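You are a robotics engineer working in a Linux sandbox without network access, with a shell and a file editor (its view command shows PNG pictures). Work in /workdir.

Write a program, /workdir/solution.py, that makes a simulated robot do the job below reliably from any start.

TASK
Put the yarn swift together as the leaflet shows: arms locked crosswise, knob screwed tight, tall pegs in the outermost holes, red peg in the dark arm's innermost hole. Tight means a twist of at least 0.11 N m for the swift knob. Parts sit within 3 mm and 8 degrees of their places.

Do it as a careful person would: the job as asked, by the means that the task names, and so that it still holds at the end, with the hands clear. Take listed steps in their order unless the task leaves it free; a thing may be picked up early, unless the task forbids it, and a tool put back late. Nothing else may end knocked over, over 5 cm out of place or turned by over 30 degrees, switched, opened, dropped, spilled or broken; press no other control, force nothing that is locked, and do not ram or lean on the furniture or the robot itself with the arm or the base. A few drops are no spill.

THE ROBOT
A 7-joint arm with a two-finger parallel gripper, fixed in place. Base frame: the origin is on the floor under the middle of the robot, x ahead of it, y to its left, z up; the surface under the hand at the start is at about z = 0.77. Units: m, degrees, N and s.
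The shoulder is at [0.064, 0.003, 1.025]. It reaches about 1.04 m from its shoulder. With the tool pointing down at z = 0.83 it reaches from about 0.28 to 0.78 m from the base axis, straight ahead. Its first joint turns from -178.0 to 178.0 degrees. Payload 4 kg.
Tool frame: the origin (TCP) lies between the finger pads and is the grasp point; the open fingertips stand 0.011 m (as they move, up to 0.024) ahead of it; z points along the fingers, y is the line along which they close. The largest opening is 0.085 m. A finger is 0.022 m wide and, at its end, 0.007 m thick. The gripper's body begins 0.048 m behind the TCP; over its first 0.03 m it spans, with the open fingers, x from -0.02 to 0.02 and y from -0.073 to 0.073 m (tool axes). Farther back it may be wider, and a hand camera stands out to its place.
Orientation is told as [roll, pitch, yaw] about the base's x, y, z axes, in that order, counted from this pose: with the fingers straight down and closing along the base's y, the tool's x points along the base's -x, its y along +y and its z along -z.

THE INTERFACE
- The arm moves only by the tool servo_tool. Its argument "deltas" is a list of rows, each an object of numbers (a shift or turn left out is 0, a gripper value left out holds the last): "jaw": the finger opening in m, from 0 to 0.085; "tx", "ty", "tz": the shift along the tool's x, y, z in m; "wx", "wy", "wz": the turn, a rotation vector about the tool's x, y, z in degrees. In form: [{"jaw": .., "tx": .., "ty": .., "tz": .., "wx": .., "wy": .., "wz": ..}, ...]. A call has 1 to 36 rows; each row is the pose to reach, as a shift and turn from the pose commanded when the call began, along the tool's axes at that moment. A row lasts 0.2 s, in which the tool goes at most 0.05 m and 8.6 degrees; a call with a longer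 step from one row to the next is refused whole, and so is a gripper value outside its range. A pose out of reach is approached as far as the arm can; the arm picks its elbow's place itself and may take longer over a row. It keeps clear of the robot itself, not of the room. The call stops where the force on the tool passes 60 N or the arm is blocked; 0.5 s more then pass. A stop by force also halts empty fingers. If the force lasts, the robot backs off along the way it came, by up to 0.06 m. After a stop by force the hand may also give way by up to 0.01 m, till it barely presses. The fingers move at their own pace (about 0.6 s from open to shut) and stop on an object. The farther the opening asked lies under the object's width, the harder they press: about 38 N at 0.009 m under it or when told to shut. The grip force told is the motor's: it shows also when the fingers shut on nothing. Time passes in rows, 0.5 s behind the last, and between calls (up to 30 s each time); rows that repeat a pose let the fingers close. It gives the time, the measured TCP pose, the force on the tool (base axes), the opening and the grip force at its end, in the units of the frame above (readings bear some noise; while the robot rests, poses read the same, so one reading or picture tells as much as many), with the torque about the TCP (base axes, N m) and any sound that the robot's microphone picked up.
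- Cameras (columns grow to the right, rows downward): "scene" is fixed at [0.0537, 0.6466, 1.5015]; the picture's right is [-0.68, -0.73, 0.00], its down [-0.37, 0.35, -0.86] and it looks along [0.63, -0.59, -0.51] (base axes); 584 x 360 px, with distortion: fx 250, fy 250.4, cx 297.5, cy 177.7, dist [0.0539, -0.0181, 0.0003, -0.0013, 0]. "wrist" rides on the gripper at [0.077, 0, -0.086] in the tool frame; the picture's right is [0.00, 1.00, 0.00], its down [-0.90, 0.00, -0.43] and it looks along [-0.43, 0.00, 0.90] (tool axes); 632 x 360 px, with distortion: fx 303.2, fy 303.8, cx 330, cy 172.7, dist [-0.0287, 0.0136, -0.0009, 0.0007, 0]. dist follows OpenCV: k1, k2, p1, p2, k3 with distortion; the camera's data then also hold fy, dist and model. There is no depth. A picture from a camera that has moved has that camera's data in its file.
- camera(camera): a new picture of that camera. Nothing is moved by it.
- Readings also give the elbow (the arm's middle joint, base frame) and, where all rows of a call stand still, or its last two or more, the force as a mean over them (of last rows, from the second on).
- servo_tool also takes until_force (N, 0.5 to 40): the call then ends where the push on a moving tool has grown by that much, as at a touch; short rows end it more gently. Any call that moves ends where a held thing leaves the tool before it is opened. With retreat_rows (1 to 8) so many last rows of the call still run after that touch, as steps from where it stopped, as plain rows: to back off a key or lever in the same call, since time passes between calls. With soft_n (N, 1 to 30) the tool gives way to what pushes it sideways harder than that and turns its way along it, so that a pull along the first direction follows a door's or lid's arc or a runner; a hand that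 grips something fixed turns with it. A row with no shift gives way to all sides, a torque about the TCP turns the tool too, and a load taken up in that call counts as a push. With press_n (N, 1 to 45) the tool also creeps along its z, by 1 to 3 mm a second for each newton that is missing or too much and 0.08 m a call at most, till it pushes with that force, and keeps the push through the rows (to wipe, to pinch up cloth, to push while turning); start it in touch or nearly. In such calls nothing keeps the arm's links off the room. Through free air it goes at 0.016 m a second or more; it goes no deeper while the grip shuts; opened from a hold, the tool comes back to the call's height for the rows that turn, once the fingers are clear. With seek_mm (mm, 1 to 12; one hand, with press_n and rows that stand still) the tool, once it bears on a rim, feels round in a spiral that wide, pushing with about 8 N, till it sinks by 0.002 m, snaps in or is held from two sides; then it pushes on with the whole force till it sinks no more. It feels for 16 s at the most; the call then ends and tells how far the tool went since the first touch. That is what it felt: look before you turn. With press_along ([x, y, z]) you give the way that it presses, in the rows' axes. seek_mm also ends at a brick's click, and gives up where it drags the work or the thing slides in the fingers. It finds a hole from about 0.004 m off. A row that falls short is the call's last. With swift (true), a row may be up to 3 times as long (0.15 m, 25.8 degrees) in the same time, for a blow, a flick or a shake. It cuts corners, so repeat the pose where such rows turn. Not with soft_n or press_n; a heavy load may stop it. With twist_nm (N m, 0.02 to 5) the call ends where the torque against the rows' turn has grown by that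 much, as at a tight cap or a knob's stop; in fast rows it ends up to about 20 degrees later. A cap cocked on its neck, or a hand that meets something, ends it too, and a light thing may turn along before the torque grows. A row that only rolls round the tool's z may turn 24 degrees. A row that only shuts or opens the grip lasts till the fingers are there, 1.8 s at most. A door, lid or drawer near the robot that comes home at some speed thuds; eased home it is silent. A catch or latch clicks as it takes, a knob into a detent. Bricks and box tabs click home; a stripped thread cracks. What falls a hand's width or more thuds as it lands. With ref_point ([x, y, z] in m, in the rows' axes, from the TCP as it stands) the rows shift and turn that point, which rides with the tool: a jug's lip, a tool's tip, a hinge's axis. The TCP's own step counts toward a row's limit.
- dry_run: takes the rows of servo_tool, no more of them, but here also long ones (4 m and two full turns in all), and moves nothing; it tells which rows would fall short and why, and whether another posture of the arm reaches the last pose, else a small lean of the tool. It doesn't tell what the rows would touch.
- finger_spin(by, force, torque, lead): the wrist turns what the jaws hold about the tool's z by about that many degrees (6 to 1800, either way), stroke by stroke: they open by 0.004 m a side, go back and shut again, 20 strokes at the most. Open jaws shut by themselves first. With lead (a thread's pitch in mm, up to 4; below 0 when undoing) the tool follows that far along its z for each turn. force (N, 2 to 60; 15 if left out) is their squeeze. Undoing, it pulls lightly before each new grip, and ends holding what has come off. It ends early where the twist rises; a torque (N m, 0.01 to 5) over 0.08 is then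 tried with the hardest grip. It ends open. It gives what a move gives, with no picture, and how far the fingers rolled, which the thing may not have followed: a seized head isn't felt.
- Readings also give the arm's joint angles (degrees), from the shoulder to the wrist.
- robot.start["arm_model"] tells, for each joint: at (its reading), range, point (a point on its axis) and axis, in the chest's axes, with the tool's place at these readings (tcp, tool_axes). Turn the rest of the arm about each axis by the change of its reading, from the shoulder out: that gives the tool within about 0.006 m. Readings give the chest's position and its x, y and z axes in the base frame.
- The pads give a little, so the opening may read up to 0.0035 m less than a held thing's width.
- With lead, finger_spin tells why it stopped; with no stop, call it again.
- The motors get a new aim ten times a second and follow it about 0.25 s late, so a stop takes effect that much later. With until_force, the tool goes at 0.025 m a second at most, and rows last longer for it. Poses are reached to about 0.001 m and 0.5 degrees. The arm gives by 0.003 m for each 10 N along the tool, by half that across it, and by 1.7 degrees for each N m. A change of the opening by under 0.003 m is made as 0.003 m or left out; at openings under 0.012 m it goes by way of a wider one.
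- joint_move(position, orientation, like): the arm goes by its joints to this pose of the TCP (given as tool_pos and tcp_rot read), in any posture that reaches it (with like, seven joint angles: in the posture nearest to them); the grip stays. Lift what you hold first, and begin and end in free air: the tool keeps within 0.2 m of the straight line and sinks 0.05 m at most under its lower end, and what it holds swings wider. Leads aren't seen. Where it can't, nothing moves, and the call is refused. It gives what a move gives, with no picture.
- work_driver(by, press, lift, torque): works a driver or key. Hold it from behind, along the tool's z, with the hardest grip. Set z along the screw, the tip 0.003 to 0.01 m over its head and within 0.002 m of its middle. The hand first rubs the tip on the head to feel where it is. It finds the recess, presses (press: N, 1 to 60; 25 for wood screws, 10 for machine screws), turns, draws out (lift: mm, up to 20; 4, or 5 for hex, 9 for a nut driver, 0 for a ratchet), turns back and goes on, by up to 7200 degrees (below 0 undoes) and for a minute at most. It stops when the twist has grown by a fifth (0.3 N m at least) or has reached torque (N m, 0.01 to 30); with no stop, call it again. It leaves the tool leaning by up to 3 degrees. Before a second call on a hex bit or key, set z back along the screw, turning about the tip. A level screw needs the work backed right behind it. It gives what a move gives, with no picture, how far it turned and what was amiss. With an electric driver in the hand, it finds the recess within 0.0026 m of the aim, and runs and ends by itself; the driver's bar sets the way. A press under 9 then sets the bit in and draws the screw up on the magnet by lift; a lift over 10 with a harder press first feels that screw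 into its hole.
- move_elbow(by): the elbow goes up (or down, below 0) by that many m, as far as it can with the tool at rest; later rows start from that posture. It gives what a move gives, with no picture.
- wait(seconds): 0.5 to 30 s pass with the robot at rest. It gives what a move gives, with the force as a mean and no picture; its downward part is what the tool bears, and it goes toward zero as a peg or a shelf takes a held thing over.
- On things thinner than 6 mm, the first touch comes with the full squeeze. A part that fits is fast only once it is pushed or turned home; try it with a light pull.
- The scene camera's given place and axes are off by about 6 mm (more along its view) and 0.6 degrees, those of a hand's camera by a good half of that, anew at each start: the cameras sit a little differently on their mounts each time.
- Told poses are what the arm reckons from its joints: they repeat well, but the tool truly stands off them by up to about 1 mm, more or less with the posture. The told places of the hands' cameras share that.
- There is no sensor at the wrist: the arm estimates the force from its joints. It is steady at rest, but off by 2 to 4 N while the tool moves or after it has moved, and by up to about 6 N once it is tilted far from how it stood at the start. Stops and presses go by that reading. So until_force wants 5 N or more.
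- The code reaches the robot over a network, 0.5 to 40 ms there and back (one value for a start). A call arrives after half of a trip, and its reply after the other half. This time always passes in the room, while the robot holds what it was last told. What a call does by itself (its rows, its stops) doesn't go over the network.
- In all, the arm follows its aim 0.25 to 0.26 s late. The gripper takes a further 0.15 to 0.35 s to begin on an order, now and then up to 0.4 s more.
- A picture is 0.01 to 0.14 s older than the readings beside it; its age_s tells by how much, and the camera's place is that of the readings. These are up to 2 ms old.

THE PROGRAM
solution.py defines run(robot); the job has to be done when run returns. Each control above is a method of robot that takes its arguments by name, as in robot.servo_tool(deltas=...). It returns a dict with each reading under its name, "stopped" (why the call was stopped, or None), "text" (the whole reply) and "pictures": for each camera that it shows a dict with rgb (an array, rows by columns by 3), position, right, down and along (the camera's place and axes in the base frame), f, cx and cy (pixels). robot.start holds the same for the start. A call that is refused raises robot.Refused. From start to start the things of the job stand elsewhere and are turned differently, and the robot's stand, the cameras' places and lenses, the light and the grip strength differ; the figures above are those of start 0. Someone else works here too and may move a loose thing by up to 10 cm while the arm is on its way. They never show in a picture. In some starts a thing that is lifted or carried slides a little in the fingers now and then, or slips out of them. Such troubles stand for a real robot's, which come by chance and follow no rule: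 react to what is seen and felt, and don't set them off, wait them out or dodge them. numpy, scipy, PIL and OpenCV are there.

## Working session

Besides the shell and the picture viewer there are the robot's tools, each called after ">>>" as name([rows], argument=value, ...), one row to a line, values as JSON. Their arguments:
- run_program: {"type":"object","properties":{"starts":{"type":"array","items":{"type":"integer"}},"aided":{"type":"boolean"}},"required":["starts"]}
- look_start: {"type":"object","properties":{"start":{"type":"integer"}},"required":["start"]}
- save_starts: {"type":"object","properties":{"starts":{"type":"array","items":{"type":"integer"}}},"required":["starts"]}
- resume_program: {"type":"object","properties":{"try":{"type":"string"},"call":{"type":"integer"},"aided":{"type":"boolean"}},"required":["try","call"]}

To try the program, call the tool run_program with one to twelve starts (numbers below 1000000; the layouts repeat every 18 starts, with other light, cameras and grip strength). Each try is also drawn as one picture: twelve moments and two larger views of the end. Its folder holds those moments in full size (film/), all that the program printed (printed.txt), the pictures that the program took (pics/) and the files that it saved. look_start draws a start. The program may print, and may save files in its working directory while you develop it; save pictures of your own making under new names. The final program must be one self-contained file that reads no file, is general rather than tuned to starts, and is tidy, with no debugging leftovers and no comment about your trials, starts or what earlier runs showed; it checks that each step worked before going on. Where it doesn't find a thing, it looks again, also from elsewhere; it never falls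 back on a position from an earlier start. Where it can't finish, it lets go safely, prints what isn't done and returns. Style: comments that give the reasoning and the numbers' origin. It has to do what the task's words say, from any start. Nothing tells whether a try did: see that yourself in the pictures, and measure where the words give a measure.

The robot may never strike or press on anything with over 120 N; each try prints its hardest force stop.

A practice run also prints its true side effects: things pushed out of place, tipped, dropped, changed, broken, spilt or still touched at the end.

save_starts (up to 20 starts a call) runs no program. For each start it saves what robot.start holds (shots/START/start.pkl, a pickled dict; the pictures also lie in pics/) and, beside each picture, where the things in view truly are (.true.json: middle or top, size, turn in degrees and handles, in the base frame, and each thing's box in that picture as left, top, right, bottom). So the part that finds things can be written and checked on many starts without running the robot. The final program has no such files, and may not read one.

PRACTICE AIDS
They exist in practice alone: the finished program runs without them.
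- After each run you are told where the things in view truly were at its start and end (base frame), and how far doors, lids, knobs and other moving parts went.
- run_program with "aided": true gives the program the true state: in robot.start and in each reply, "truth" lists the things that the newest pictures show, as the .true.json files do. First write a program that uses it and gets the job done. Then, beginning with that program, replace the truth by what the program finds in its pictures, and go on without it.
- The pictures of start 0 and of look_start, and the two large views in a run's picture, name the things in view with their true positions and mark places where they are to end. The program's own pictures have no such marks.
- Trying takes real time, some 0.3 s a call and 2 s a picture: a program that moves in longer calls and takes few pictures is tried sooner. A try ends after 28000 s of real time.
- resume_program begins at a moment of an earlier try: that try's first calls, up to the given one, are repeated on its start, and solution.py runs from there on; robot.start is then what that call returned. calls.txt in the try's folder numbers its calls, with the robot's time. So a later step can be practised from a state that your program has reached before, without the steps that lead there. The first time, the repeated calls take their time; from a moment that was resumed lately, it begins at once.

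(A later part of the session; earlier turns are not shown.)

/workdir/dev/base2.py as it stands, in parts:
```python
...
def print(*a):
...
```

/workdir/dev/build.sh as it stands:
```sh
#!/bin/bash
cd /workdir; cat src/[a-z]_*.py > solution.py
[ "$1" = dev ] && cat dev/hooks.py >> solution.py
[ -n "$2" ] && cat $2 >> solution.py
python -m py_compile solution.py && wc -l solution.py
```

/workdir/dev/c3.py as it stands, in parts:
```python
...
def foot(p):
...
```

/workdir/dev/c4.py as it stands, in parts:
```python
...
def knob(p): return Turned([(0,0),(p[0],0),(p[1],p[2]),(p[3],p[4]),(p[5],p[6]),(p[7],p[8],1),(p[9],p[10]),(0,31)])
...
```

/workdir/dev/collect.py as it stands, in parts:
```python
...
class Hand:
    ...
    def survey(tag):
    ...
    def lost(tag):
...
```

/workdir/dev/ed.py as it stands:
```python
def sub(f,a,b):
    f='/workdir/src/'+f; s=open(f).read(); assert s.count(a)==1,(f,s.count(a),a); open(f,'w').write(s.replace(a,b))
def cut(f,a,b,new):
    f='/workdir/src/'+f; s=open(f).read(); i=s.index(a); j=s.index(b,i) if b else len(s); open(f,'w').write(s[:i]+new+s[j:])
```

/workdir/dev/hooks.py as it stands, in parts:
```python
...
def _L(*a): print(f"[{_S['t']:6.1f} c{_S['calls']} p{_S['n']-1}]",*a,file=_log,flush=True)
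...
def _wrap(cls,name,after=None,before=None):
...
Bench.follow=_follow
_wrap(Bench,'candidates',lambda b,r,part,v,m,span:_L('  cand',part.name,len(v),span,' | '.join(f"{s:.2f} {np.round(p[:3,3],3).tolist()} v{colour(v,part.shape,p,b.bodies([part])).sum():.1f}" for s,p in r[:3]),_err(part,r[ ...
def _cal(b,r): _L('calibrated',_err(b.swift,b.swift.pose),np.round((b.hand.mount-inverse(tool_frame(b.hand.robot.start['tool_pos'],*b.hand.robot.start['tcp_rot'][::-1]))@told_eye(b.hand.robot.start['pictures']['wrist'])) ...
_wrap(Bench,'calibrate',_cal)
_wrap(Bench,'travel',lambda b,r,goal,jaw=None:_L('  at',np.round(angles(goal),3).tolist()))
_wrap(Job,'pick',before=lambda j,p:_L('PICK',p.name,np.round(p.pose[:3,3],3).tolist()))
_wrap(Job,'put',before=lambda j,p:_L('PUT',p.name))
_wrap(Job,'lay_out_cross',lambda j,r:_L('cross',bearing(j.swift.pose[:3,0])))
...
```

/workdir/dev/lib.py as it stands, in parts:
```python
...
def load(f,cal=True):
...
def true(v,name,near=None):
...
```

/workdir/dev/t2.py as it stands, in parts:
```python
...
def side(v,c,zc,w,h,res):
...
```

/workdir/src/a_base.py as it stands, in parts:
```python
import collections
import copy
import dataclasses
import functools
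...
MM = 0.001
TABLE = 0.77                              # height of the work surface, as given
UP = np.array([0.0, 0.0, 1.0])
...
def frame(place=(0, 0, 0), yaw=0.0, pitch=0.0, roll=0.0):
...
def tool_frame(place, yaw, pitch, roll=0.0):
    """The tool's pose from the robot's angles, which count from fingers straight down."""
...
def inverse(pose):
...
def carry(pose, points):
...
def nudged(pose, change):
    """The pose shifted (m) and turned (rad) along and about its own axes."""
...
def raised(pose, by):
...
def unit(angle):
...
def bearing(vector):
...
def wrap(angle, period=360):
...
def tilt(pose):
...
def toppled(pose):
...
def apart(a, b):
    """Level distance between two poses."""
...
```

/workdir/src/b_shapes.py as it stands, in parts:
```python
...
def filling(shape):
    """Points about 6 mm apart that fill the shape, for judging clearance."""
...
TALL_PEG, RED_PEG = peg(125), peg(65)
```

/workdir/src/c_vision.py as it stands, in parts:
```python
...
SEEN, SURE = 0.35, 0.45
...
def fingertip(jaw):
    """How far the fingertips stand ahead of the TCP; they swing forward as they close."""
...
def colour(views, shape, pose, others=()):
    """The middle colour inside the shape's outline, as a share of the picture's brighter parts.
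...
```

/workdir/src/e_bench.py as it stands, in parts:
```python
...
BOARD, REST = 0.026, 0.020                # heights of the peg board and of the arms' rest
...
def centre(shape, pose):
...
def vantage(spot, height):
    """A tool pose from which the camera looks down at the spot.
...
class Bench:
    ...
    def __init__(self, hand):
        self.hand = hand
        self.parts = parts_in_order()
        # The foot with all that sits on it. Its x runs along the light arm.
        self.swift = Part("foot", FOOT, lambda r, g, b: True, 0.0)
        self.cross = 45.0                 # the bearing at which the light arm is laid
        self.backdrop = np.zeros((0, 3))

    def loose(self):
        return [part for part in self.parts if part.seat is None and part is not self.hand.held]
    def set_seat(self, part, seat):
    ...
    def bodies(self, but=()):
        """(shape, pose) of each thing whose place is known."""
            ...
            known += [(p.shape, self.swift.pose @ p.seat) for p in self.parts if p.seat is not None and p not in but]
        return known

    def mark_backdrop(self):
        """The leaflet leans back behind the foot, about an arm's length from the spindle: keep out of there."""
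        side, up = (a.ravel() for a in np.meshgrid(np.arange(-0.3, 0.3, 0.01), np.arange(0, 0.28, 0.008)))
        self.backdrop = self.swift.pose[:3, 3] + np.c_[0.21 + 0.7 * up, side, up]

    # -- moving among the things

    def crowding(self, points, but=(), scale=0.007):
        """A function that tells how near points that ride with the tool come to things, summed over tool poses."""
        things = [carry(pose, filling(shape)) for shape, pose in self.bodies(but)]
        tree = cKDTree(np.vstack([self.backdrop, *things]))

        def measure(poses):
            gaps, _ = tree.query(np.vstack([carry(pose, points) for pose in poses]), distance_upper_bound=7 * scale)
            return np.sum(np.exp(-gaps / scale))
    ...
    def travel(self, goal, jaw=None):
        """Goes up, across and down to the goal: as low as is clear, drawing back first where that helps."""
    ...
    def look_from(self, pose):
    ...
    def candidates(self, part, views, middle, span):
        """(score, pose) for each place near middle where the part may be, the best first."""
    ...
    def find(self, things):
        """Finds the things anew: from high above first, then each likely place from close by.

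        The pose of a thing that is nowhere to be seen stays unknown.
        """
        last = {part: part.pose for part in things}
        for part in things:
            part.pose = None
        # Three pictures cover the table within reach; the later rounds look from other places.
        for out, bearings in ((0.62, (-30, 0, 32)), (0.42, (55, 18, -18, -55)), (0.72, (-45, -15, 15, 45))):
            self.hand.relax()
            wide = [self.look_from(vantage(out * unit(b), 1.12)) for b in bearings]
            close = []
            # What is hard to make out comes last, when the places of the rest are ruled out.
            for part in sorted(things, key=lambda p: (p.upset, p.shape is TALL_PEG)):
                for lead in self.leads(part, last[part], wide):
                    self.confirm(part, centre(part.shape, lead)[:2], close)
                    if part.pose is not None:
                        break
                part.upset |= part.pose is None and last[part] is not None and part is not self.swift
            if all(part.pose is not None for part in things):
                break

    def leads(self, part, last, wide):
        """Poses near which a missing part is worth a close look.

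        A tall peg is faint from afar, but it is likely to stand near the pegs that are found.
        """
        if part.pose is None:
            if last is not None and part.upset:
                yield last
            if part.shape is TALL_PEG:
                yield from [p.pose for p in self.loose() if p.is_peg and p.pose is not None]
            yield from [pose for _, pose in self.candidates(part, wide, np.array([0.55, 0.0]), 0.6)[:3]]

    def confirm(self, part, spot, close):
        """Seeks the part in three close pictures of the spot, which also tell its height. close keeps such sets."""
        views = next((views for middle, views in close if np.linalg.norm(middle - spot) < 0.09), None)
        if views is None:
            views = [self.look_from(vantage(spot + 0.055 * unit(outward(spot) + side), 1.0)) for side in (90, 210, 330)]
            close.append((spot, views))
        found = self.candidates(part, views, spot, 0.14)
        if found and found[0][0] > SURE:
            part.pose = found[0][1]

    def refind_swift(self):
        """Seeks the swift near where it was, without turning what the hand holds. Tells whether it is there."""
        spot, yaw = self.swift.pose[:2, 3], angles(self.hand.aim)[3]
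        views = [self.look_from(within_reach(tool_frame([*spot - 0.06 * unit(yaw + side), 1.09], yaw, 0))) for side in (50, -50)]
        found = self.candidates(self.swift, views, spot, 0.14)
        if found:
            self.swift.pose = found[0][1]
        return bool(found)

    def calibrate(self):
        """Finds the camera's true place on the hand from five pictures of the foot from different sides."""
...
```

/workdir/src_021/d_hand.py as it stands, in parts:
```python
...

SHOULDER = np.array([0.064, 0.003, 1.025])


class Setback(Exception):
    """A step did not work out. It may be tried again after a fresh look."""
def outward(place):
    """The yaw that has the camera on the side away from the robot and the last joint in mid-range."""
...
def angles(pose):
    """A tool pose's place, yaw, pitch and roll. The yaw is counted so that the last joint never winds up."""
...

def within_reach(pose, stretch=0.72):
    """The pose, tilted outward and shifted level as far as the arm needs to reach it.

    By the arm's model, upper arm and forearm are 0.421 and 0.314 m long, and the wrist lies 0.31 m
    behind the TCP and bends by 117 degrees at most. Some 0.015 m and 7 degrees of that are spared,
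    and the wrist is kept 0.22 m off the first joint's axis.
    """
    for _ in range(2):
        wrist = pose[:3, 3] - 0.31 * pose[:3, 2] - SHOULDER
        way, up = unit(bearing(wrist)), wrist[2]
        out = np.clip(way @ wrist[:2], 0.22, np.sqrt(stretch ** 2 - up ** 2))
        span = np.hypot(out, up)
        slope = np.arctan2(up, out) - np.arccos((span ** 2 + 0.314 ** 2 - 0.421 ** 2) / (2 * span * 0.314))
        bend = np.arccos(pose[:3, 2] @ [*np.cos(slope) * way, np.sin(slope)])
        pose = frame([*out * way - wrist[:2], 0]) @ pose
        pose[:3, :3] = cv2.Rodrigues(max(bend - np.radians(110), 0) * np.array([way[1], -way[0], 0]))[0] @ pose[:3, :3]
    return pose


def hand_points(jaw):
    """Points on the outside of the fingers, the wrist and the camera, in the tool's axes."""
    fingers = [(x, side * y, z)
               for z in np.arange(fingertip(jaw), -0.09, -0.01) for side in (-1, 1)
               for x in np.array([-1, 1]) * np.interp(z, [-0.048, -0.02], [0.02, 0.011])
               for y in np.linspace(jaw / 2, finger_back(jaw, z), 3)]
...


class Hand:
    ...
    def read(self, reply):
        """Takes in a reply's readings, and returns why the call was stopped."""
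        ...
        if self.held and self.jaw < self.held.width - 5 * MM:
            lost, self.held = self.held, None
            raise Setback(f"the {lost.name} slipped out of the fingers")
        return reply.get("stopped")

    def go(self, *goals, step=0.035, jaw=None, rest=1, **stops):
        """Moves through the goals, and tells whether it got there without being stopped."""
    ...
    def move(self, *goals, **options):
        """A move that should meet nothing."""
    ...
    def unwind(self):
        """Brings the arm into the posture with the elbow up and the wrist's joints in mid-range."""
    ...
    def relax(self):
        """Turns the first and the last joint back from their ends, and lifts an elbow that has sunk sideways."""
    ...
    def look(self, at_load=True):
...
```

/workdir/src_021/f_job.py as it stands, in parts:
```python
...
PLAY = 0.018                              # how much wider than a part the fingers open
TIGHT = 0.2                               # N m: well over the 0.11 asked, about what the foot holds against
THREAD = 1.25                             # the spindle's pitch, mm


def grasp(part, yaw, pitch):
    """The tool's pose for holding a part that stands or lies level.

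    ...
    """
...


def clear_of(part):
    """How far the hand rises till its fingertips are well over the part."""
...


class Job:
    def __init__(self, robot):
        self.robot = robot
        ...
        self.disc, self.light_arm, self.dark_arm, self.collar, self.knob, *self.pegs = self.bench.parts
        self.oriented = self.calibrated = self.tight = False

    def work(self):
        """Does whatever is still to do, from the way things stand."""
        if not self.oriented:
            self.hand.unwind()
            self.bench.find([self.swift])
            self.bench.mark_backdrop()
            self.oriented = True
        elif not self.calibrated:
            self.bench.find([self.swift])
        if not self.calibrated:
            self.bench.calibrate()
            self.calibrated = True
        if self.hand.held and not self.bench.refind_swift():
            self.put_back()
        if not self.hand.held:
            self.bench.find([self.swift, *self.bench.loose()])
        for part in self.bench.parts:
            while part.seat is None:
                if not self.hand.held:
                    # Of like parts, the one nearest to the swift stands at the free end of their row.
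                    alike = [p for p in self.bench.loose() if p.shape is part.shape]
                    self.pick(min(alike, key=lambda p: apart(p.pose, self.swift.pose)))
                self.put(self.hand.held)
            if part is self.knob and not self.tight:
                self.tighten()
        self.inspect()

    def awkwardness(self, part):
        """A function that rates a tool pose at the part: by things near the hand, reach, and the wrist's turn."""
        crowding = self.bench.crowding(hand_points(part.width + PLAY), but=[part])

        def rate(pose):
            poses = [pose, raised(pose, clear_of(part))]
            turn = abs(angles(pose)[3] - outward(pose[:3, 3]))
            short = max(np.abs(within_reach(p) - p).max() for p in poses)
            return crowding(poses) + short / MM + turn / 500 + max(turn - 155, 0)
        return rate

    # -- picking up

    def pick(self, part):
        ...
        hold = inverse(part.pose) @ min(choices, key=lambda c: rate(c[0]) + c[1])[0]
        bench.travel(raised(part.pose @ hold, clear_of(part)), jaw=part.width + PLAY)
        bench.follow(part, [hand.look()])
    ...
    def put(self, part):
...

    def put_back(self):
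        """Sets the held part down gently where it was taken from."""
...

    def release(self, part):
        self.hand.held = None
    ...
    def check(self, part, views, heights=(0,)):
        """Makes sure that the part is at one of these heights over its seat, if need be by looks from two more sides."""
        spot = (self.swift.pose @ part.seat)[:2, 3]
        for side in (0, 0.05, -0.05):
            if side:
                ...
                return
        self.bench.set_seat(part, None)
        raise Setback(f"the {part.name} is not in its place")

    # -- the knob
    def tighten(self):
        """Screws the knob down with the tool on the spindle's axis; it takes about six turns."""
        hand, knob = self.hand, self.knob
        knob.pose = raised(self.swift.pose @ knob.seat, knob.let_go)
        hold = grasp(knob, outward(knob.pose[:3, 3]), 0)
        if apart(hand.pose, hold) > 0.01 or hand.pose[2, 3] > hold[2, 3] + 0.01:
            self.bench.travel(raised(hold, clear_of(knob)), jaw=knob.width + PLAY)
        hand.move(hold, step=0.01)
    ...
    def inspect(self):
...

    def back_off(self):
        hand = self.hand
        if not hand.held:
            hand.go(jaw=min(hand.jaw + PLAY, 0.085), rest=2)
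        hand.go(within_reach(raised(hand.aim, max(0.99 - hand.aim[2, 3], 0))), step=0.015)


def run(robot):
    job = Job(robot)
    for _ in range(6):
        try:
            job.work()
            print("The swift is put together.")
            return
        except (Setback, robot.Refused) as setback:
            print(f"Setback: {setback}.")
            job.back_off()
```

```bash
cd /workdir/dev && python - <<'EOF'
import json,glob,numpy as np
o=[]
for k in range(18):
    T=[]
    for f in glob.glob(f'/workdir/shots/{k}/**/*scene.true.json',recursive=True):
        j=json.load(open(f)); T=j['things'] if isinstance(j,dict) else j
    g=lambda n:[t for t in T if t['name']==n and 'centre' in t]
    row=np.array([t['centre'][:2] for t in g('tall swift peg')]); b=g('peg board'); r=g('short red peg')
    if len(row)==4 and b and r:
        m=row.mean(0); V=np.linalg.svd(row-m)[2]; a=V[1]*np.sign(V[1]@(r[0]['centre'][:2]-m)); d=b[0]['centre'][:2]-m
        o.append((k,round(d@a*1000),round(d@V[0]*1000),b[0]['size'],b[0]['centre'][:2]))
print(*o,sep='\n')
EOF
python - <<'EOF'
from ed import *
cut('d_hand.py',"def within_reach(","def hand_points",'''def forearm(wrist):
    """The forearm's axes, z along it, with the elbow up and the wrist at this place from the shoulder."""
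    span = np.linalg.norm(wrist)
    dip = np.arccos(wrist[2] / span) + np.arccos((span ** 2 + FOREARM ** 2 - UPPER_ARM ** 2) / (2 * span * FOREARM))
    return frame(yaw=bearing(wrist), pitch=np.degrees(dip))[:3, :3]


def wrist_place(pose):
    return pose[:3, 3] - HAND * pose[:3, 2] - SHOULDER


def wrist_joints(pose):
    """How far the last three joints stand from their middles at a pose within reach."""
    turn = Rotation.from_matrix(forearm(wrist_place(pose)).T @ pose[:3, :3])
    return np.abs(wrap(turn.as_euler("ZYZ", degrees=True) + [0, 0, 180]))


def within_reach(pose, stretch=0.72):
    """The pose, tilted outward and shifted level as far as the arm needs to reach it.

    The wrist stays within stretch of the shoulder and 0.22 m off the first joint's axis, and bends
    by 110 of its 117 degrees at most.
    """
    for _ in range(2):
        wrist = wrist_place(pose)
        way, up = unit(bearing(wrist)), wrist[2]
        out = np.clip(way @ wrist[:2], 0.22, np.sqrt(stretch ** 2 - up ** 2))
        bend = np.arccos(pose[:3, 2] @ forearm(np.r_[out * way, up])[:, 2])
        pose = frame([*out * way - wrist[:2], 0]) @ pose
        pose[:3, :3] = cv2.Rodrigues(max(bend - np.radians(110), 0) * np.array([way[1], -way[0], 0]))[0] @ pose[:3, :3]
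    return pose


''')
sub('d_hand.py',"SHOULDER = np.array([0.064, 0.003, 1.025])\n","SHOULDER = np.array([0.064, 0.003, 1.025])\nUPPER_ARM, FOREARM, HAND = 0.421, 0.314, 0.31      # shoulder to elbow to wrist to TCP, by the arm's model\n")
sub('d_hand.py',"""            lost, self.held = self.held, None
""","""            lost, self.held = self.held, None
            lost.pose = self.pose @ self.grip
""")
sub('e_bench.py',"""        self.backdrop = np.zeros((0, 3))
""","""        self.backdrop = np.zeros((0, 3))
        self.board = None                 # the middle of the peg board's top, x pointing away from the row of pegs
""")
sub('e_bench.py',"""    # -- moving among the things
""",'''    def mark_board(self):
        """The peg board's middle lies 88 mm from the row of tall pegs, on the red peg's side."""
        *row, red = (part.pose[:2, 3] for part in self.parts if part.is_peg)
        middle = np.mean(row, axis=0)
        across = np.linalg.svd(row - middle)[2][1]
        across *= np.sign(across @ (red - middle))
        self.board = frame([*middle + 0.088 * across, TABLE + BOARD], bearing(across))

    # -- moving among the things

    def buried(self, points):
        """How many of the points lie in the table or in the peg board, which measures 0.22 by 0.2 m."""
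        over_board = np.all(np.abs(carry(inverse(self.board), points)[:, :2]) < [0.112, 0.102], axis=1)
        return np.sum(points[:, 2] < TABLE + BOARD * over_board)
''')
sub('e_bench.py',"""        # Three pictures cover the table within reach; the later rounds look from other places.
        for out, bearings in ((0.62, (-30, 0, 32)), (0.42, (55, 18, -18, -55)), (0.72, (-45, -15, 15, 45))):
""","""        # Three pictures cover the table within reach; the later rounds look from other places and ask a little less.
        for out, bearings, enough in ((0.62, (-30, 0, 32), SURE), (0.42, (55, 18, -18, -55), SURE - 0.03),
                                      (0.72, (-45, -15, 15, 45), SURE - 0.05)):
""")
sub('e_bench.py',"""                    self.confirm(part, centre(part.shape, lead)[:2], close)
                    if part.pose is not None:
                        break
""","""                    spot = centre(part.shape, lead)[:2]
                    found = self.candidates(part, self.close_views(spot, close), spot, 0.14)
                    if found and found[0][0] > enough:
                        part.pose = found[0][1]
                        break
""")
sub('e_bench.py',"""            for part in sorted(things, key=lambda p: (p.upset, p.shape is TALL_PEG)):
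""","""            for part in sorted((p for p in things if p.pose is None), key=lambda p: (p.upset, p.shape is TALL_PEG)):
""")
cut('e_bench.py',"        if part.pose is None:\n            if last is not None","    def refind_swift",'''        if last is not None and part.upset:
            yield last
        if part.shape is TALL_PEG:
            yield from [p.pose for p in self.loose() if p.is_peg and p.pose is not None]
        yield from [pose for _, pose in self.candidates(part, wide, np.array([0.55, 0.0]), 0.6)[:3]]

    def close_views(self, spot, taken):
        """Three close pictures from around the spot, which also tell heights. taken keeps such sets for reuse."""
        for middle, views in taken:
            if np.linalg.norm(middle - spot) < 0.09:
                return views
        views = [self.look_from(vantage(spot + 0.055 * unit(outward(spot) + side), 1.0)) for side in (90, 210, 330)]
        taken.append((spot, views))
        return views

''')
sub('e_bench.py',"""    def refind_swift(self):""",'''    def require(self, things):
        for part in things:
            if part.pose is None:
                raise Setback(f"the {part.name} is nowhere to be seen")

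    def refind_swift(self):''')

cut('f_job.py',"def grasp(part","def clear_of",'''SLANT = 50                                # the pitch for taking a lying part; it is then upright at -40
STEEPEST = 55                             # the most that the tool may lean while its part is upright


def grasp(part, yaw, pitch):
    """The tool's pose, in the part's axes, for holding it from above.

    An arm is taken 36 mm from its middle, so that the camera sees its bore and the fingers end up
    beside the other arm. A pitched finger's corner hangs lower, which the last term makes up for.
    """
    bite = min((part.shape.height - part.pinch) / 2, 0.016)
    height = part.pinch + bite + 0.011 * abs(np.sin(np.radians(pitch)))
    tool = tool_frame([*0.036 * part.is_arm * unit(yaw), height], yaw, pitch)
    return nudged(tool, [0, 0, bite - fingertip(part.width), 0, 0, 0])


def side_grasp(part, pose, yaw, pitch, share=0.57):
    """The tool's pose, in the base frame, for holding a toppled part at that share of its height.

    The fingers' lowest corners stop 1.5 mm short of the part's lower side.
    """
    lean = np.radians(tilt(pose))
    lowest = pose[2, 3] + np.min(part.shape.corners @ [-np.sin(lean), np.cos(lean)])
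    spot = carry(pose, share * part.shape.height * UP)
    spot[2] = max(spot[2] - part.shape.radius, lowest) + 1.5 * MM
    return nudged(tool_frame(spot, yaw, pitch), [0.011 * np.sign(pitch), 0, -fingertip(part.width), 0, 0, 0])


def can_stand(grip):
    """Whether a part that is held so can be brought upright."""
    return tilt(grip) > 180 - STEEPEST


def laying_pitch(grip):
    """The tool's pitch at which a part that is held so lies level."""
    return wrap(bearing(grip[[0, 2], 2]), 180)


def holds(part):
    """(tool pose, cost) for each way to take the part as it is. The fingers should close level."""
    if not toppled(part.pose):
        # Pitching the fingers away from the robot adds reach, so it is done only where needed.
        for yaw, more in itertools.product(range(0, 360, 180 if part.is_arm else 10), (0, 8, 16)):
            tool = part.pose @ grasp(part, yaw, part.pitch + more)
            yield tool, more / 6 + 10 * abs(tool[2, 1])
        return
    for yaw in bearing(part.pose[:3, 2]) + np.arange(0, 360, 10):
        for pitch, share in ((SLANT, 0.57), (0, 0.57), (0, 0.4), (0, 0.72)):
            tool = side_grasp(part, part.pose, yaw, pitch, share)
            grip = inverse(tool) @ part.pose
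            # The pads have to lie along its axis. Under a pitch of -45 the camera would meet the board.
            if abs(grip[1, 2]) < 0.05 and (can_stand(grip) or -45 < laying_pitch(grip) < 30):
                yield tool, 3 * (not can_stand(grip)) + 3 * abs(share - 0.57)


''')
sub('f_job.py',"THREAD = 1.25                             # the spindle's pitch, mm\n\n\nSLANT","THREAD = 1.25                             # the spindle's pitch, mm\nSLANT")
cut('f_job.py',"    def work(self):","        bench.travel(raised(part.pose @ hold",'''    def work(self):
        """Does whatever is still to do, from the way things stand."""
        hand, bench = self.hand, self.bench
        if bench.board is None:
            self.survey()
        elif hand.held and not (can_stand(hand.grip) and bench.refind_swift()):
            self.set_down(hand.held.pose)
        ...

''' if False else '''    def work(self):
        """Does whatever is still to do, from the way things stand."""
        hand, bench = self.hand, self.bench
        if not self.calibrated:
            self.get_ready()
        if hand.held and not (can_stand(hand.grip) and bench.refind_swift()):
            self.set_down(hand.held.pose)
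        if not hand.held:
            bench.find([self.swift, *bench.loose()])
            bench.require([self.swift])
        if bench.board is None:
            bench.require(bench.parts)
            bench.mark_board()
        for part in bench.parts:
            while part.seat is None:
                if not hand.held:
                    self.take(self.handiest(part))
                self.put(hand.held)
            if part is self.knob and not self.tight:
                self.tighten()
        self.inspect()

    def get_ready(self):
        """Brings the arm into its working posture, and calibrates the camera on the foot."""
        self.hand.unwind()
        self.bench.find([self.swift])
        self.bench.require([self.swift])
        if not len(self.bench.backdrop):
            self.bench.mark_backdrop()
        self.bench.calibrate()
        self.calibrated = True

    def awkwardness(self, part):
        """A function that rates a tool pose at the part: by things near the hand, reach, and the wrist's joints."""
        points = hand_points(part.width + PLAY)
        crowding = self.bench.crowding(points, but=[part])

        def rate(pose):
            poses = [pose, raised(pose, clear_of(part))]
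            short = max(np.abs(within_reach(p) - p).max() for p in poses)
            swing, bend, turn = wrist_joints(within_reach(pose))
            turn = max(turn, abs(angles(pose)[3] - outward(pose[:3, 3])))
            # The last joint ends at 175 degrees, and a wrist that is nearly straight or swung far round flips over.
            strain = turn / 500 + max(turn - 158, 0) + (max(25 - bend, 0) + max(swing - 100, 0)) / 4
            return crowding(poses) + 5 * self.bench.buried(carry(pose, points)) + short / MM + strain
        return rate

    # -- picking up

    def handiest(self, part):
        """Of like parts, one that stands comes first, and the one nearest to the swift is at the free end of their row."""
        alike = [p for p in self.bench.loose() if p.shape is part.shape and p.pose is not None]
        if not alike:
            self.bench.require([part])
        return min(alike, key=lambda p: (toppled(p.pose), apart(p.pose, self.swift.pose)))

    def take(self, part):
        """Gets the part into a hold in which it can be brought upright."""
        self.pick(part)
        if not can_stand(self.hand.grip):
            self.set_down(self.turned_on_board(part))
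            self.pick(part)
        if not can_stand(self.hand.grip):
            raise Setback(f"the {part.name} cannot be brought upright")

    def turned_on_board(self, part):
        """Where to lay the held part on the peg board so that it can be taken at a slant."""
        self.hand.look()
        grip, places = self.hand.grip, []
        for x, y, yaw in itertools.product((0, 0.025, 0.05), (-0.03, 0, 0.03), range(0, 360, 15)):
            level = tool_frame((0, 0, 0), yaw, laying_pitch(grip)) @ grip
            places.append(frame(carry(self.bench.board, [x, y, part.shape.radius]) - centre(part.shape, level)) @ level)
        rate, crowding = self.awkwardness(part), self.bench.crowding(filling(part.shape))
        return min(places, key=lambda pose: crowding([pose]) + rate(pose @ inverse(grip)) + apart(pose, self.bench.board)
                   + rate(side_grasp(part, pose, bearing(pose[:3, 2]), SLANT)))

    def pick(self, part):
        hand, bench = self.hand, self.bench
        hand.relax()
        part.upset = True
        rate = self.awkwardness(part)
        hold = inverse(part.pose) @ min(holds(part), key=lambda h: rate(h[0]) + h[1])[0]
''')
sub('f_job.py',"self.oriented = self.calibrated = self.tight = False","self.calibrated = self.tight = False")
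cut('f_job.py',"    def put_back(self):","    def release",'''    def set_down(self, pose):
        """Sets the held part down gently, out of the way of the job."""
        hand, part = self.hand, self.hand.held
        self.bench.travel(raised(pose, 0.04) @ inverse(hand.grip))
        hand.look()
        hand.go(*(raised(pose, height) @ inverse(hand.grip) for height in (0.025, 0)), step=0.004, until_force=7)
        self.release(part)
        part.pose = pose
        hand.move(raised(hand.aim, clear_of(part)), step=0.02)

''')
sub('f_job.py',"""        spot = (self.swift.pose @ part.seat)[:2, 3]
        for side""","""        place = self.swift.pose @ part.seat
        spot = place[:2, 3]
        for side""")
sub('f_job.py',"""        self.bench.set_seat(part, None)
""","""        self.bench.set_seat(part, None)
        part.pose = place
""")
sub('f_job.py',"""        knob.pose = raised(self.swift.pose @ knob.seat, knob.let_go)
        hold = grasp(knob, outward(knob.pose[:3, 3]), 0)
        if apart(hand.pose, hold) > 0.01 or hand.pose[2, 3] > hold[2, 3] + 0.01:
""","""        place = self.swift.pose[:3, 3] + (knob.seated + knob.let_go) * UP
        hold = frame(place) @ grasp(knob, outward(place), 0)
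        if np.linalg.norm((hand.pose - hold)[:3, 3]) > 0.01 or tilt(hand.pose) < 170:
""")
cut('f_job.py',"    def back_off(self):",None,'''    def back_off(self):
        """Takes the hand up from the things, with whatever it holds."""
        hand = self.hand
        if not hand.held:
            hand.go(jaw=min(hand.jaw + PLAY, 0.085), rest=2)
        hand.go(within_reach(raised(hand.aim, max(0.99 - hand.aim[2, 3], 0))), step=0.015)

    def undone(self):
        steps = [f"put the {part.name} in place" for part in self.bench.parts if part.seat is None]
        return steps + ["screw the knob tight"] * (not self.tight)


def run(robot):
    job, mishaps = Job(robot), (Setback, robot.Refused)
    setbacks = collections.Counter()      # by the number of steps left, so that each step gets its five tries
    while max(setbacks.values(), default=0) < 5:
        try:
            if setbacks:
                job.back_off()
            job.work()
            print("The swift is put together.")
            return
        except mishaps as setback:
            print(f"Setback: {setback}.")
            setbacks[len(job.undone())] += 1
    with contextlib.suppress(*mishaps):
        job.back_off()
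        if job.hand.held:
            job.set_down(job.hand.held.pose)
    with contextlib.suppress(*mishaps):
        job.back_off()
    print(f"Not done: {'; '.join(job.undone() or ['check the finished swift'])}.")
''')
sub('a_base.py',"import copy\n","import contextlib\nimport copy\n")
EOF
cd ..; dev/build.sh; sed -n '/^    def pick/,/putting in place/p' src/f_job.py
```

```text
(0, 88, 0, [0.2, 0.22, 0.026], [0.47, 0.35])
(1, 88, 0, [0.2, 0.22, 0.026], [0.58, 0.335])
(3, 88, 0, [0.2, 0.22, 0.026], [0.528, 0.35])
(4, 88, 0, [0.2, 0.22, 0.026], [0.58, 0.285])
(5, 88, 0, [0.2, 0.22, 0.026], [0.576, 0.4])
(6, 88, -1, [0.2, 0.22, 0.026], [0.529, 0.329])
(7, 88, 0, [0.2, 0.22, 0.026], [0.482, 0.326])
(8, 88, 0, [0.2, 0.22, 0.026], [0.473, 0.32])
(9, 88, 0, [0.2, 0.22, 0.026], [0.43, 0.385])
(11, 88, -1, [0.2, 0.22, 0.026], [0.576, 0.393])
(12, 88, 0, [0.2, 0.22, 0.026], [0.477, 0.295])
(13, 88, 0, [0.2, 0.22, 0.026], [0.523, 0.488])
(14, 88, 0, [0.2, 0.22, 0.026], [0.476, 0.35])
(15, 88, 0, [0.2, 0.22, 0.026], [0.521, 0.334])
(16, 88, 0, [0.2, 0.22, 0.026], [0.48, 0.385])
1283 solution.py
    def pick(self, part):
        hand, bench = self.hand, self.bench
        hand.relax()
        part.upset = True
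        rate = self.awkwardness(part)
        hold = inverse(part.pose) @ min(holds(part), key=lambda h: rate(h[0]) + h[1])[0]
        bench.travel(raised(part.pose @ hold, clear_of(part)), jaw=part.width + PLAY)
        bench.follow(part, [hand.look()])
        hand.move(raised(part.pose @ hold, clear_of(part)), part.pose @ hold, step=0.02, until_force=10)
        bench.follow(part, [hand.look()])
        if apart(hand.pose, part.pose @ hold) > 1.5 * MM:
            hand.move(part.pose @ hold)
        hand.go(jaw=0, rest=2)
        if abs(hand.jaw - part.width) > 4 * MM:
            raise Setback(f"the fingers did not close on the {part.name}")
        hand.held, hand.grip = part, inverse(hand.pose) @ part.pose
        hand.move(raised(hand.aim, 0.04), step=0.015)

    # -- putting in place
```

```bash
cd /workdir && cat > dev/x_inj.py <<'EOF'

# practice only: lets parts fall on their way, to exercise the recovery
_put=Job.put; _done=set(); _rng=[]
_PLAN={'brass disc':.5,'white collar':.2,'knob':1,'tall peg':.5,'red peg':1}
def _put2(j,part):
    hand=j.hand
    if not _rng: _rng.append(np.random.default_rng(int(j.robot.start['pictures']['wrist']['rgb'].sum())%100000))
    rng=_rng[0]
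    if part not in _done:
        _done.add(part)
        if rng.random()<_PLAN.get(part.name,0):
            target=j.bench.board[:2,3]+rng.uniform(-.03,.03,2)+(j.swift.pose[:2,3]-j.bench.board[:2,3])*rng.uniform(0,.3)
            way=(target-hand.aim[:2,3])*rng.uniform(.6,1)
            q=angles(hand.aim); tip=rng.choice([25,40]) if part.name in ('knob','red peg') else 0
            hand.go(raised(hand.aim,.05*part.is_peg*bool(tip)),within_reach(tool_frame(q[:3]+[*way,rng.uniform(0,.03)],q[3],q[4]+tip)),step=0.02,rest=0)
            part.pose=hand.aim@hand.grip; hand.held=None
            hand.go(jaw=part.width+0.008,rest=2)
            raise Setback(f'INJECTED drop of the {part.name}')
    _put(j,part)
Job.put=_put2
EOF
python - <<'EOF'
f='/workdir/dev/hooks.py'; s=open(f).read()
s=s.replace("_L('PICK',p.name,np.round(p.pose[:3,3],3).tolist())","_L('PICK',p.name,np.round(p.pose[:3,3],3).tolist(),f'tilt {tilt(p.pose):.0f} heading {bearing(p.pose[:3,2]):.0f}')")
s=s.replace("_wrap(Job,'put',","_wrap(Job,'set_down',before=lambda j,p:_L('SET DOWN',np.round(p[:3,3],3).tolist(),f'tilt {tilt(p):.0f} heading {bearing(p[:3,2]):.0f}'))\n_wrap(Job,'put',")
s=s.replace("_L('  at',np.round(angles(goal),3).tolist())","_L('  at',np.round(angles(goal),3).tolist(),np.round(b.hand.joints).astype(int).tolist())")
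s=s.replace("{np.round(p[:3,3],3).tolist()} v{colour(v,part.shape,p,b.bodies([part])).sum():.1f}","{np.round(p[:3,3],3).tolist()} t{tilt(p):.0f}")
open(f,'w').write(s)
EOF
dev/build.sh dev dev/x_inj.py
```

```text
1376 solution.py
```

>>> run_program(starts=[23,24], aided=true)

```text
start 23: the program ran to its end; ended at 618 s after 266 calls; force stops 0; side effects: none; picture: runs/023_start23/film.png
truly, at the start (base frame, m): swift foot middle [0.644, 0.081, 0.823], turned -144.0 degrees; brass bearing disc middle [0.625, 0.45, 0.802], turned -84.0 degrees; light swift arm middle [0.743, -0.328, 0.799], turned 14.0 degrees; dark swift arm middle [0.727, -0.264, 0.799], turned 14.0 degrees; white collar middle [0.635, 0.363, 0.801], turned -84.0 degrees; tall swift peg middle [0.48, 0.465, 0.842], turned -84.0 degrees; tall swift peg middle [0.485, 0.415, 0.842], turned -84.0 degrees; tall swift peg middle [0.491, 0.365, 0.842], turned -84.0 degrees; tall swift peg middle [0.497, 0.316, 0.842], turned -84.0 degrees; short red peg middle [0.549, 0.457, 0.812], turned -84.0 degrees; swift knob middle [0.558, 0.378, 0.811], turned -84.0 degrees; peg board middle [0.576, 0.4, 0.783], turned -84.0 degrees
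truly, at the end (base frame, m): swift foot middle [0.644, 0.081, 0.823], turned -144.0 degrees; light swift arm middle [0.644, 0.081, 0.841], turned 50.0 degrees; dark swift arm middle [0.644, 0.081, 0.841], turned -40.0 degrees; white collar middle [0.644, 0.081, 0.855], turned -78.0 degrees; tall swift peg middle [0.48, 0.465, 0.842], turned -84.0 degrees; tall swift peg middle [0.485, 0.415, 0.842], turned -84.0 degrees; tall swift peg middle [0.491, 0.365, 0.841], turned -83.0 degrees; tall swift peg middle [0.497, 0.316, 0.842], turned -84.0 degrees; short red peg middle [0.549, 0.457, 0.811], turned -84.0 degrees; swift knob middle [0.6, 0.402, 0.813], turned 31.0 degrees; peg board middle [0.576, 0.4, 0.783], turned -84.0 degrees; checked napkin middle [0.869, 0.415, 0.807], its own corners [[0.95, 0.32, 0.783], [0.796, 0.455, 0.775], [0.908, 0.497, 0.775], [0.93, 0.472, 0.775]], 23% lying open; linen tray middle [0.89, 0.415, 0.781], turned -90.0 degrees
Setback: INJECTED drop of the knob.
Setback: the knob is no longer where it was.
Setback: the knob is no longer where it was.
Setback: the knob did not go down to its seat.
Setback: the knob did not go down to its seat.
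Not done: put the knob in place; put the tall peg in place; put the tall peg in place; put the tall peg in place; put the tall peg in place; put the red peg in place; screw the knob tight.

start 24: the program ran to its end; ended at 1734 s after 605 calls; force stops 0; side effects: none; picture: runs/023_start24/film.png
truly, at the start (base frame, m): swift foot middle [0.533, 0.096, 0.823], turned -21.0 degrees; brass bearing disc middle [0.584, 0.372, 0.802], turned -91.0 degrees; light swift arm middle [0.599, -0.386, 0.799], turned -7.0 degrees; dark swift arm middle [0.607, -0.32, 0.799], turned -7.0 degrees; white collar middle [0.584, 0.284, 0.801], turned -91.0 degrees; tall swift peg middle [0.442, 0.404, 0.842], turned -91.0 degrees; tall swift peg middle [0.441, 0.354, 0.842], turned -91.0 degrees; tall swift peg middle [0.441, 0.304, 0.842], turned -91.0 degrees; tall swift peg middle [0.44, 0.254, 0.842], turned -91.0 degrees; short red peg middle [0.509, 0.389, 0.812], turned -91.0 degrees; swift knob middle [0.509, 0.309, 0.811], turned -91.0 degrees; peg board middle [0.529, 0.329, 0.783], turned -91.0 degrees
truly, at the end (base frame, m): swift foot middle [0.533, 0.096, 0.823], turned -21.0 degrees; brass bearing disc middle [0.532, 0.096, 0.826], turned -29.0 degrees; light swift arm middle [0.532, 0.096, 0.841], turned 80.0 degrees; dark swift arm middle [0.532, 0.096, 0.841], turned -10.0 degrees; white collar middle [0.533, 0.096, 0.855], turned -21.0 degrees; tall swift peg middle [0.494, -0.11, 0.895], turned 167.0 degrees; tall swift peg middle [0.739, 0.061, 0.895], turned -130.0 degrees; tall swift peg middle [0.325, 0.131, 0.895], turned -101.0 degrees; tall swift peg middle [0.591, 0.352, 0.804], turned -120.0 degrees; short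 red peg middle [0.51, 0.389, 0.811], turned -88.0 degrees; swift knob middle [0.533, 0.096, 0.877], turned -41.0 degrees; peg board middle [0.529, 0.329, 0.783], turned -91.0 degrees; checked napkin middle [0.819, 0.365, 0.807], its own corners [[0.9, 0.27, 0.783], [0.746, 0.405, 0.775], [0.858, 0.447, 0.775], [0.88, 0.422, 0.775]], 23% lying open; linen tray middle [0.84, 0.365, 0.781], turned -90.0 degrees
Setback: INJECTED drop of the white collar.
Setback: INJECTED drop of the knob.
Setback: the knob is no longer where it was.
Setback: INJECTED drop of the tall peg.
Setback: INJECTED drop of the tall peg.
Setback: INJECTED drop of the tall peg.
Setback: the tall peg is no longer where it was.
Setback: the tall peg is no longer where it was.
Setback: the arm was stopped on its way.
Setback: the arm was stopped on its way.
Setback: the tall peg missed its place.
Not done: put the tall peg in place; put the red peg in place.
```

```bash
cd /workdir && grep -A100 "INJECTED" runs/023_start23/log.txt | grep -v "  at \[.*, 22.0, 0.0\]\|cand \(foot\|tall\|red\)" | cut -c1-210
```

```text
[ 257.1 c128 p49] SETBACK INJECTED drop of the knob
[ 287.9 c138 p52]   at [0.599, 0.025, 1.0, 182.393, 23.948, 0.0] [5, 18, 3, 98, -2, 39, 2]
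[ 289.9 c140 p53]   at [0.592, 0.099, 1.0, 189.495, 31.585, 0.0] [12, 15, 1, 107, 1, 26, -2]
[ 303.3 c144 p55]   at [0.489, 0.348, 1.0, 215.448, 34.811, 0.0] [37, 16, -5, 108, 12, 22, -16]
[ 305.2 c146 p56]   at [0.447, 0.401, 1.0, 221.91, 38.0, 0.0] [45, 16, -3, 110, 17, 17, -20]
[ 306.9 c148 p57]   at [0.444, 0.403, 1.0, 222.204, 26.731, 0.0] [42, 20, -7, 98, 9, 36, -12]
[ 312.7 c152 p59]   at [0.466, 0.378, 1.0, 219.1, 25.311, 0.0] [39, 20, -7, 97, 8, 38, -11]
[ 314.6 c155 p61]   cand knob 3 0.14 0.71 [0.577, 0.385, 0.796] t0 | 0.65 [0.576, 0.383, 0.798] t6 | 0.65 [0.576, 0.385, 0.795] t5 err [-2.7 -0.  -1.5] tilt 0.0/54
[ 314.6 c155 p61] PICK knob [0.577, 0.385, 0.796] tilt 0 heading 0
[ 339.0 c156 p61]   at [0.577, 0.385, 0.881, 160.0, 0.0, 0.0] [38, 54, 5, 51, -4, 76, -55]
[ 339.0 c157 p62]   follow knob 0.42 err [-0.5 -0.7 -1.5] tilt 0.0/54 moved 2.3 -0.0
[ 342.1 c159 p63] SETBACK the knob is no longer where it was
[ 342.1 c159 p63]   follow knob 0.21 err [-0.5 -0.7 -1.5] tilt 0.0/54 moved 0.0 0.0
[ 374.6 c169 p66]   at [0.599, 0.025, 1.0, 182.411, 23.994, 0.0] [2, 18, -1, 98, 1, 39, -1]
[ 376.5 c171 p67]   at [0.592, 0.099, 1.0, 189.51, 31.63, 0.0] [9, 15, -3, 107, 4, 26, -5]
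[ 388.4 c175 p69]   at [0.489, 0.348, 1.0, 215.473, 34.877, 0.0] [34, 16, -9, 108, 15, 22, -18]
[ 390.3 c177 p70]   at [0.446, 0.401, 1.0, 221.932, 38.0, 0.0] [44, 16, -6, 111, 21, 16, -25]
[ 392.1 c179 p71]   at [0.444, 0.403, 1.0, 222.226, 26.801, 0.0] [38, 20, -13, 98, 13, 36, -15]
[ 397.8 c183 p73]   at [0.466, 0.378, 1.0, 219.102, 25.291, 0.0] [35, 20, -12, 97, 12, 39, -14]
[ 399.8 c186 p75]   cand knob 3 0.14 0.70 [0.577, 0.385, 0.796] t0 | 0.66 [0.576, 0.385, 0.796] t5 | 0.65 [0.576, 0.384, 0.799] t5 err [-2.8 -0.1 -1.5] tilt 0.0/54
[ 399.8 c186 p75] PICK knob [0.577, 0.385, 0.796] tilt 0 heading 0
[ 425.8 c187 p75]   at [0.577, 0.385, 0.881, 160.0, 0.0, 0.0] [37, 54, 0, 51, 0, 75, -56]
[ 425.8 c188 p76]   follow knob 0.45 err [-0.3 -0.4 -1.5] tilt 0.0/54 moved 2.5 -0.0
[ 429.0 c190 p77] SETBACK the knob is no longer where it was
[ 429.0 c190 p77]   follow knob 0.22 err [-0.3 -0.4 -1.5] tilt 0.0/54 moved 0.0 0.0
[ 462.5 c200 p80]   at [0.599, 0.025, 1.0, 182.394, 24.046, 0.0] [0, 18, -4, 98, 2, 39, -2]
[ 464.4 c202 p81]   at [0.592, 0.099, 1.0, 189.49, 31.681, 0.0] [7, 16, -5, 106, 5, 27, -6]
[ 477.8 c206 p83]   at [0.489, 0.348, 1.0, 215.458, 34.772, 0.0] [32, 16, -10, 108, 17, 22, -20]
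[ 479.8 c208 p84]   at [0.446, 0.401, 1.0, 221.923, 38.0, 0.0] [41, 16, -8, 110, 22, 17, -25]
[ 481.5 c210 p85]   at [0.444, 0.403, 1.0, 222.217, 26.69, 0.0] [37, 20, -15, 98, 15, 37, -17]
[ 487.6 c214 p87]   at [0.466, 0.378, 1.0, 219.077, 25.279, -0.0] [34, 21, -14, 96, 13, 39, -15]
[ 489.5 c217 p89]   cand knob 3 0.14 0.80 [0.593, 0.382, 0.803] t56 | 0.71 [0.577, 0.385, 0.796] t0 | 0.65 [0.576, 0.383, 0.798] t6 err [ 0.3 -0.8 -1.4] tilt 55.6/54
[ 489.5 c217 p89] PICK knob [0.593, 0.382, 0.803] tilt 56 heading 172
[ 517.8 c219 p89]   at [0.579, 0.384, 0.875, 351.622, 0.0, -0.0] [23, 60, -39, 50, 33, 79, 119]
[ 517.8 c220 p90]   follow knob 0.78 err [ 1.6 -0.7 -1.4] tilt 55.6/54 moved 1.2 -0.1
[ 521.0 c222 p91]   follow knob 0.62 err [ 1.9 -0.7 -1.4] tilt 55.6/54 moved 0.3 0.3
[ 524.0 c225 p92]   grip knob 0.66 err [ 0.8 -0.4  0.2] tilt 56.0/54 w 0.0351 in tool [-14.    0.3  15.1]
[ 524.0 c225 p92] SET DOWN [0.592, 0.417, 0.814] tilt 90 heading -60
[ 535.7 c228 p92]   at [0.602, 0.399, 0.858, 120.0, -34.012, 0.0] [17, 65, -16, 44, -20, 77, -78]
[ 535.7 c229 p93]   grip knob 0.71 err [-0.7  0.3  0.5] tilt 90.4/88 w 0.0351 in tool [-13.3   0.3  14.3]
[ 539.0 c230 p93] CALL servo_tool stopped in row 12: the force on the tool changed by as much as was asked; the commanded pose now lies on the row's line, as far along as the tool got [0.6021, 0.4004, 0.8216] [
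[ 541.8 c232 p93] PICK knob [0.592, 0.417, 0.814] tilt 90 heading -60
[ 549.0 c234 p93]   at [0.606, 0.392, 0.876, 300.356, 50.0, -0.0] [2, 79, -62, 38, 10, 82, 93]
[ 549.0 c235 p94]   follow knob 0.56 err [-0.3  0.8  0.6] tilt 90.0/90 moved 0.9 1.2
[ 552.2 c237 p95]   follow knob 0.56 err [-0.8  0.9  0.6] tilt 90.0/90 moved 0.4 -0.9
[ 555.2 c239 p95] PUT knob
[ 565.1 c242 p95]   at [0.639, 0.076, 0.939, 58.261, -39.796, -0.991] [-13, 34, -3, 95, -51, 46, -77]
[ 565.1 c243 p96]   grip knob 0.41 err [-1.2 -2.3 -0.4] tilt 3.2/4 w 0.0348 in tool [13.4 -0.2 24.4]
[ 565.1 c243 p96]   follow foot 0.79 err [-0.3  1.3 -0.2] tilt 0.0/0 moved 0.9 -0.3
[ 568.1 c245 p97]   grip knob 0.45 err [-1.7 -1.7 -0.1] tilt 1.0/1 w 0.0348 in tool [12.5  0.3 25. ]
[ 568.1 c245 p97]   follow foot 0.75 err [ 0.2  1.5 -0.2] tilt 0.0/0 moved 0.5 -0.1
[ 571.1 c246 p97] SETBACK the knob did not go down to its seat
[ 576.4 c248 p97]   at [0.662, 0.025, 1.09, 57.692, 0.0, 0.0] [6, 44, 13, 32, -9, 104, -121]
[ 576.4 c249 p98]   grip knob 0.51 err [-1.7 -0.6  1.1] tilt 52.9/46 w 0.0348 in tool [14.3  0.4 22.7]
[ 578.7 c250 p98]   at [0.585, 0.074, 1.09, 57.692, 0.0, 0.0] [14, 31, 13, 57, -7, 92, -126]
[ 578.7 c251 p99]   grip knob 0.55 err [-1.  -1.2  1.1] tilt 53.1/46 w 0.0348 in tool [14.2  0.4 22.7]
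[ 578.7 c251 p99] PUT knob
[ 590.7 c252 p99]   at [0.642, 0.072, 0.936, 78.182, -53.13, -0.969] [-22, 47, -8, 82, -53, 68, -57]
```

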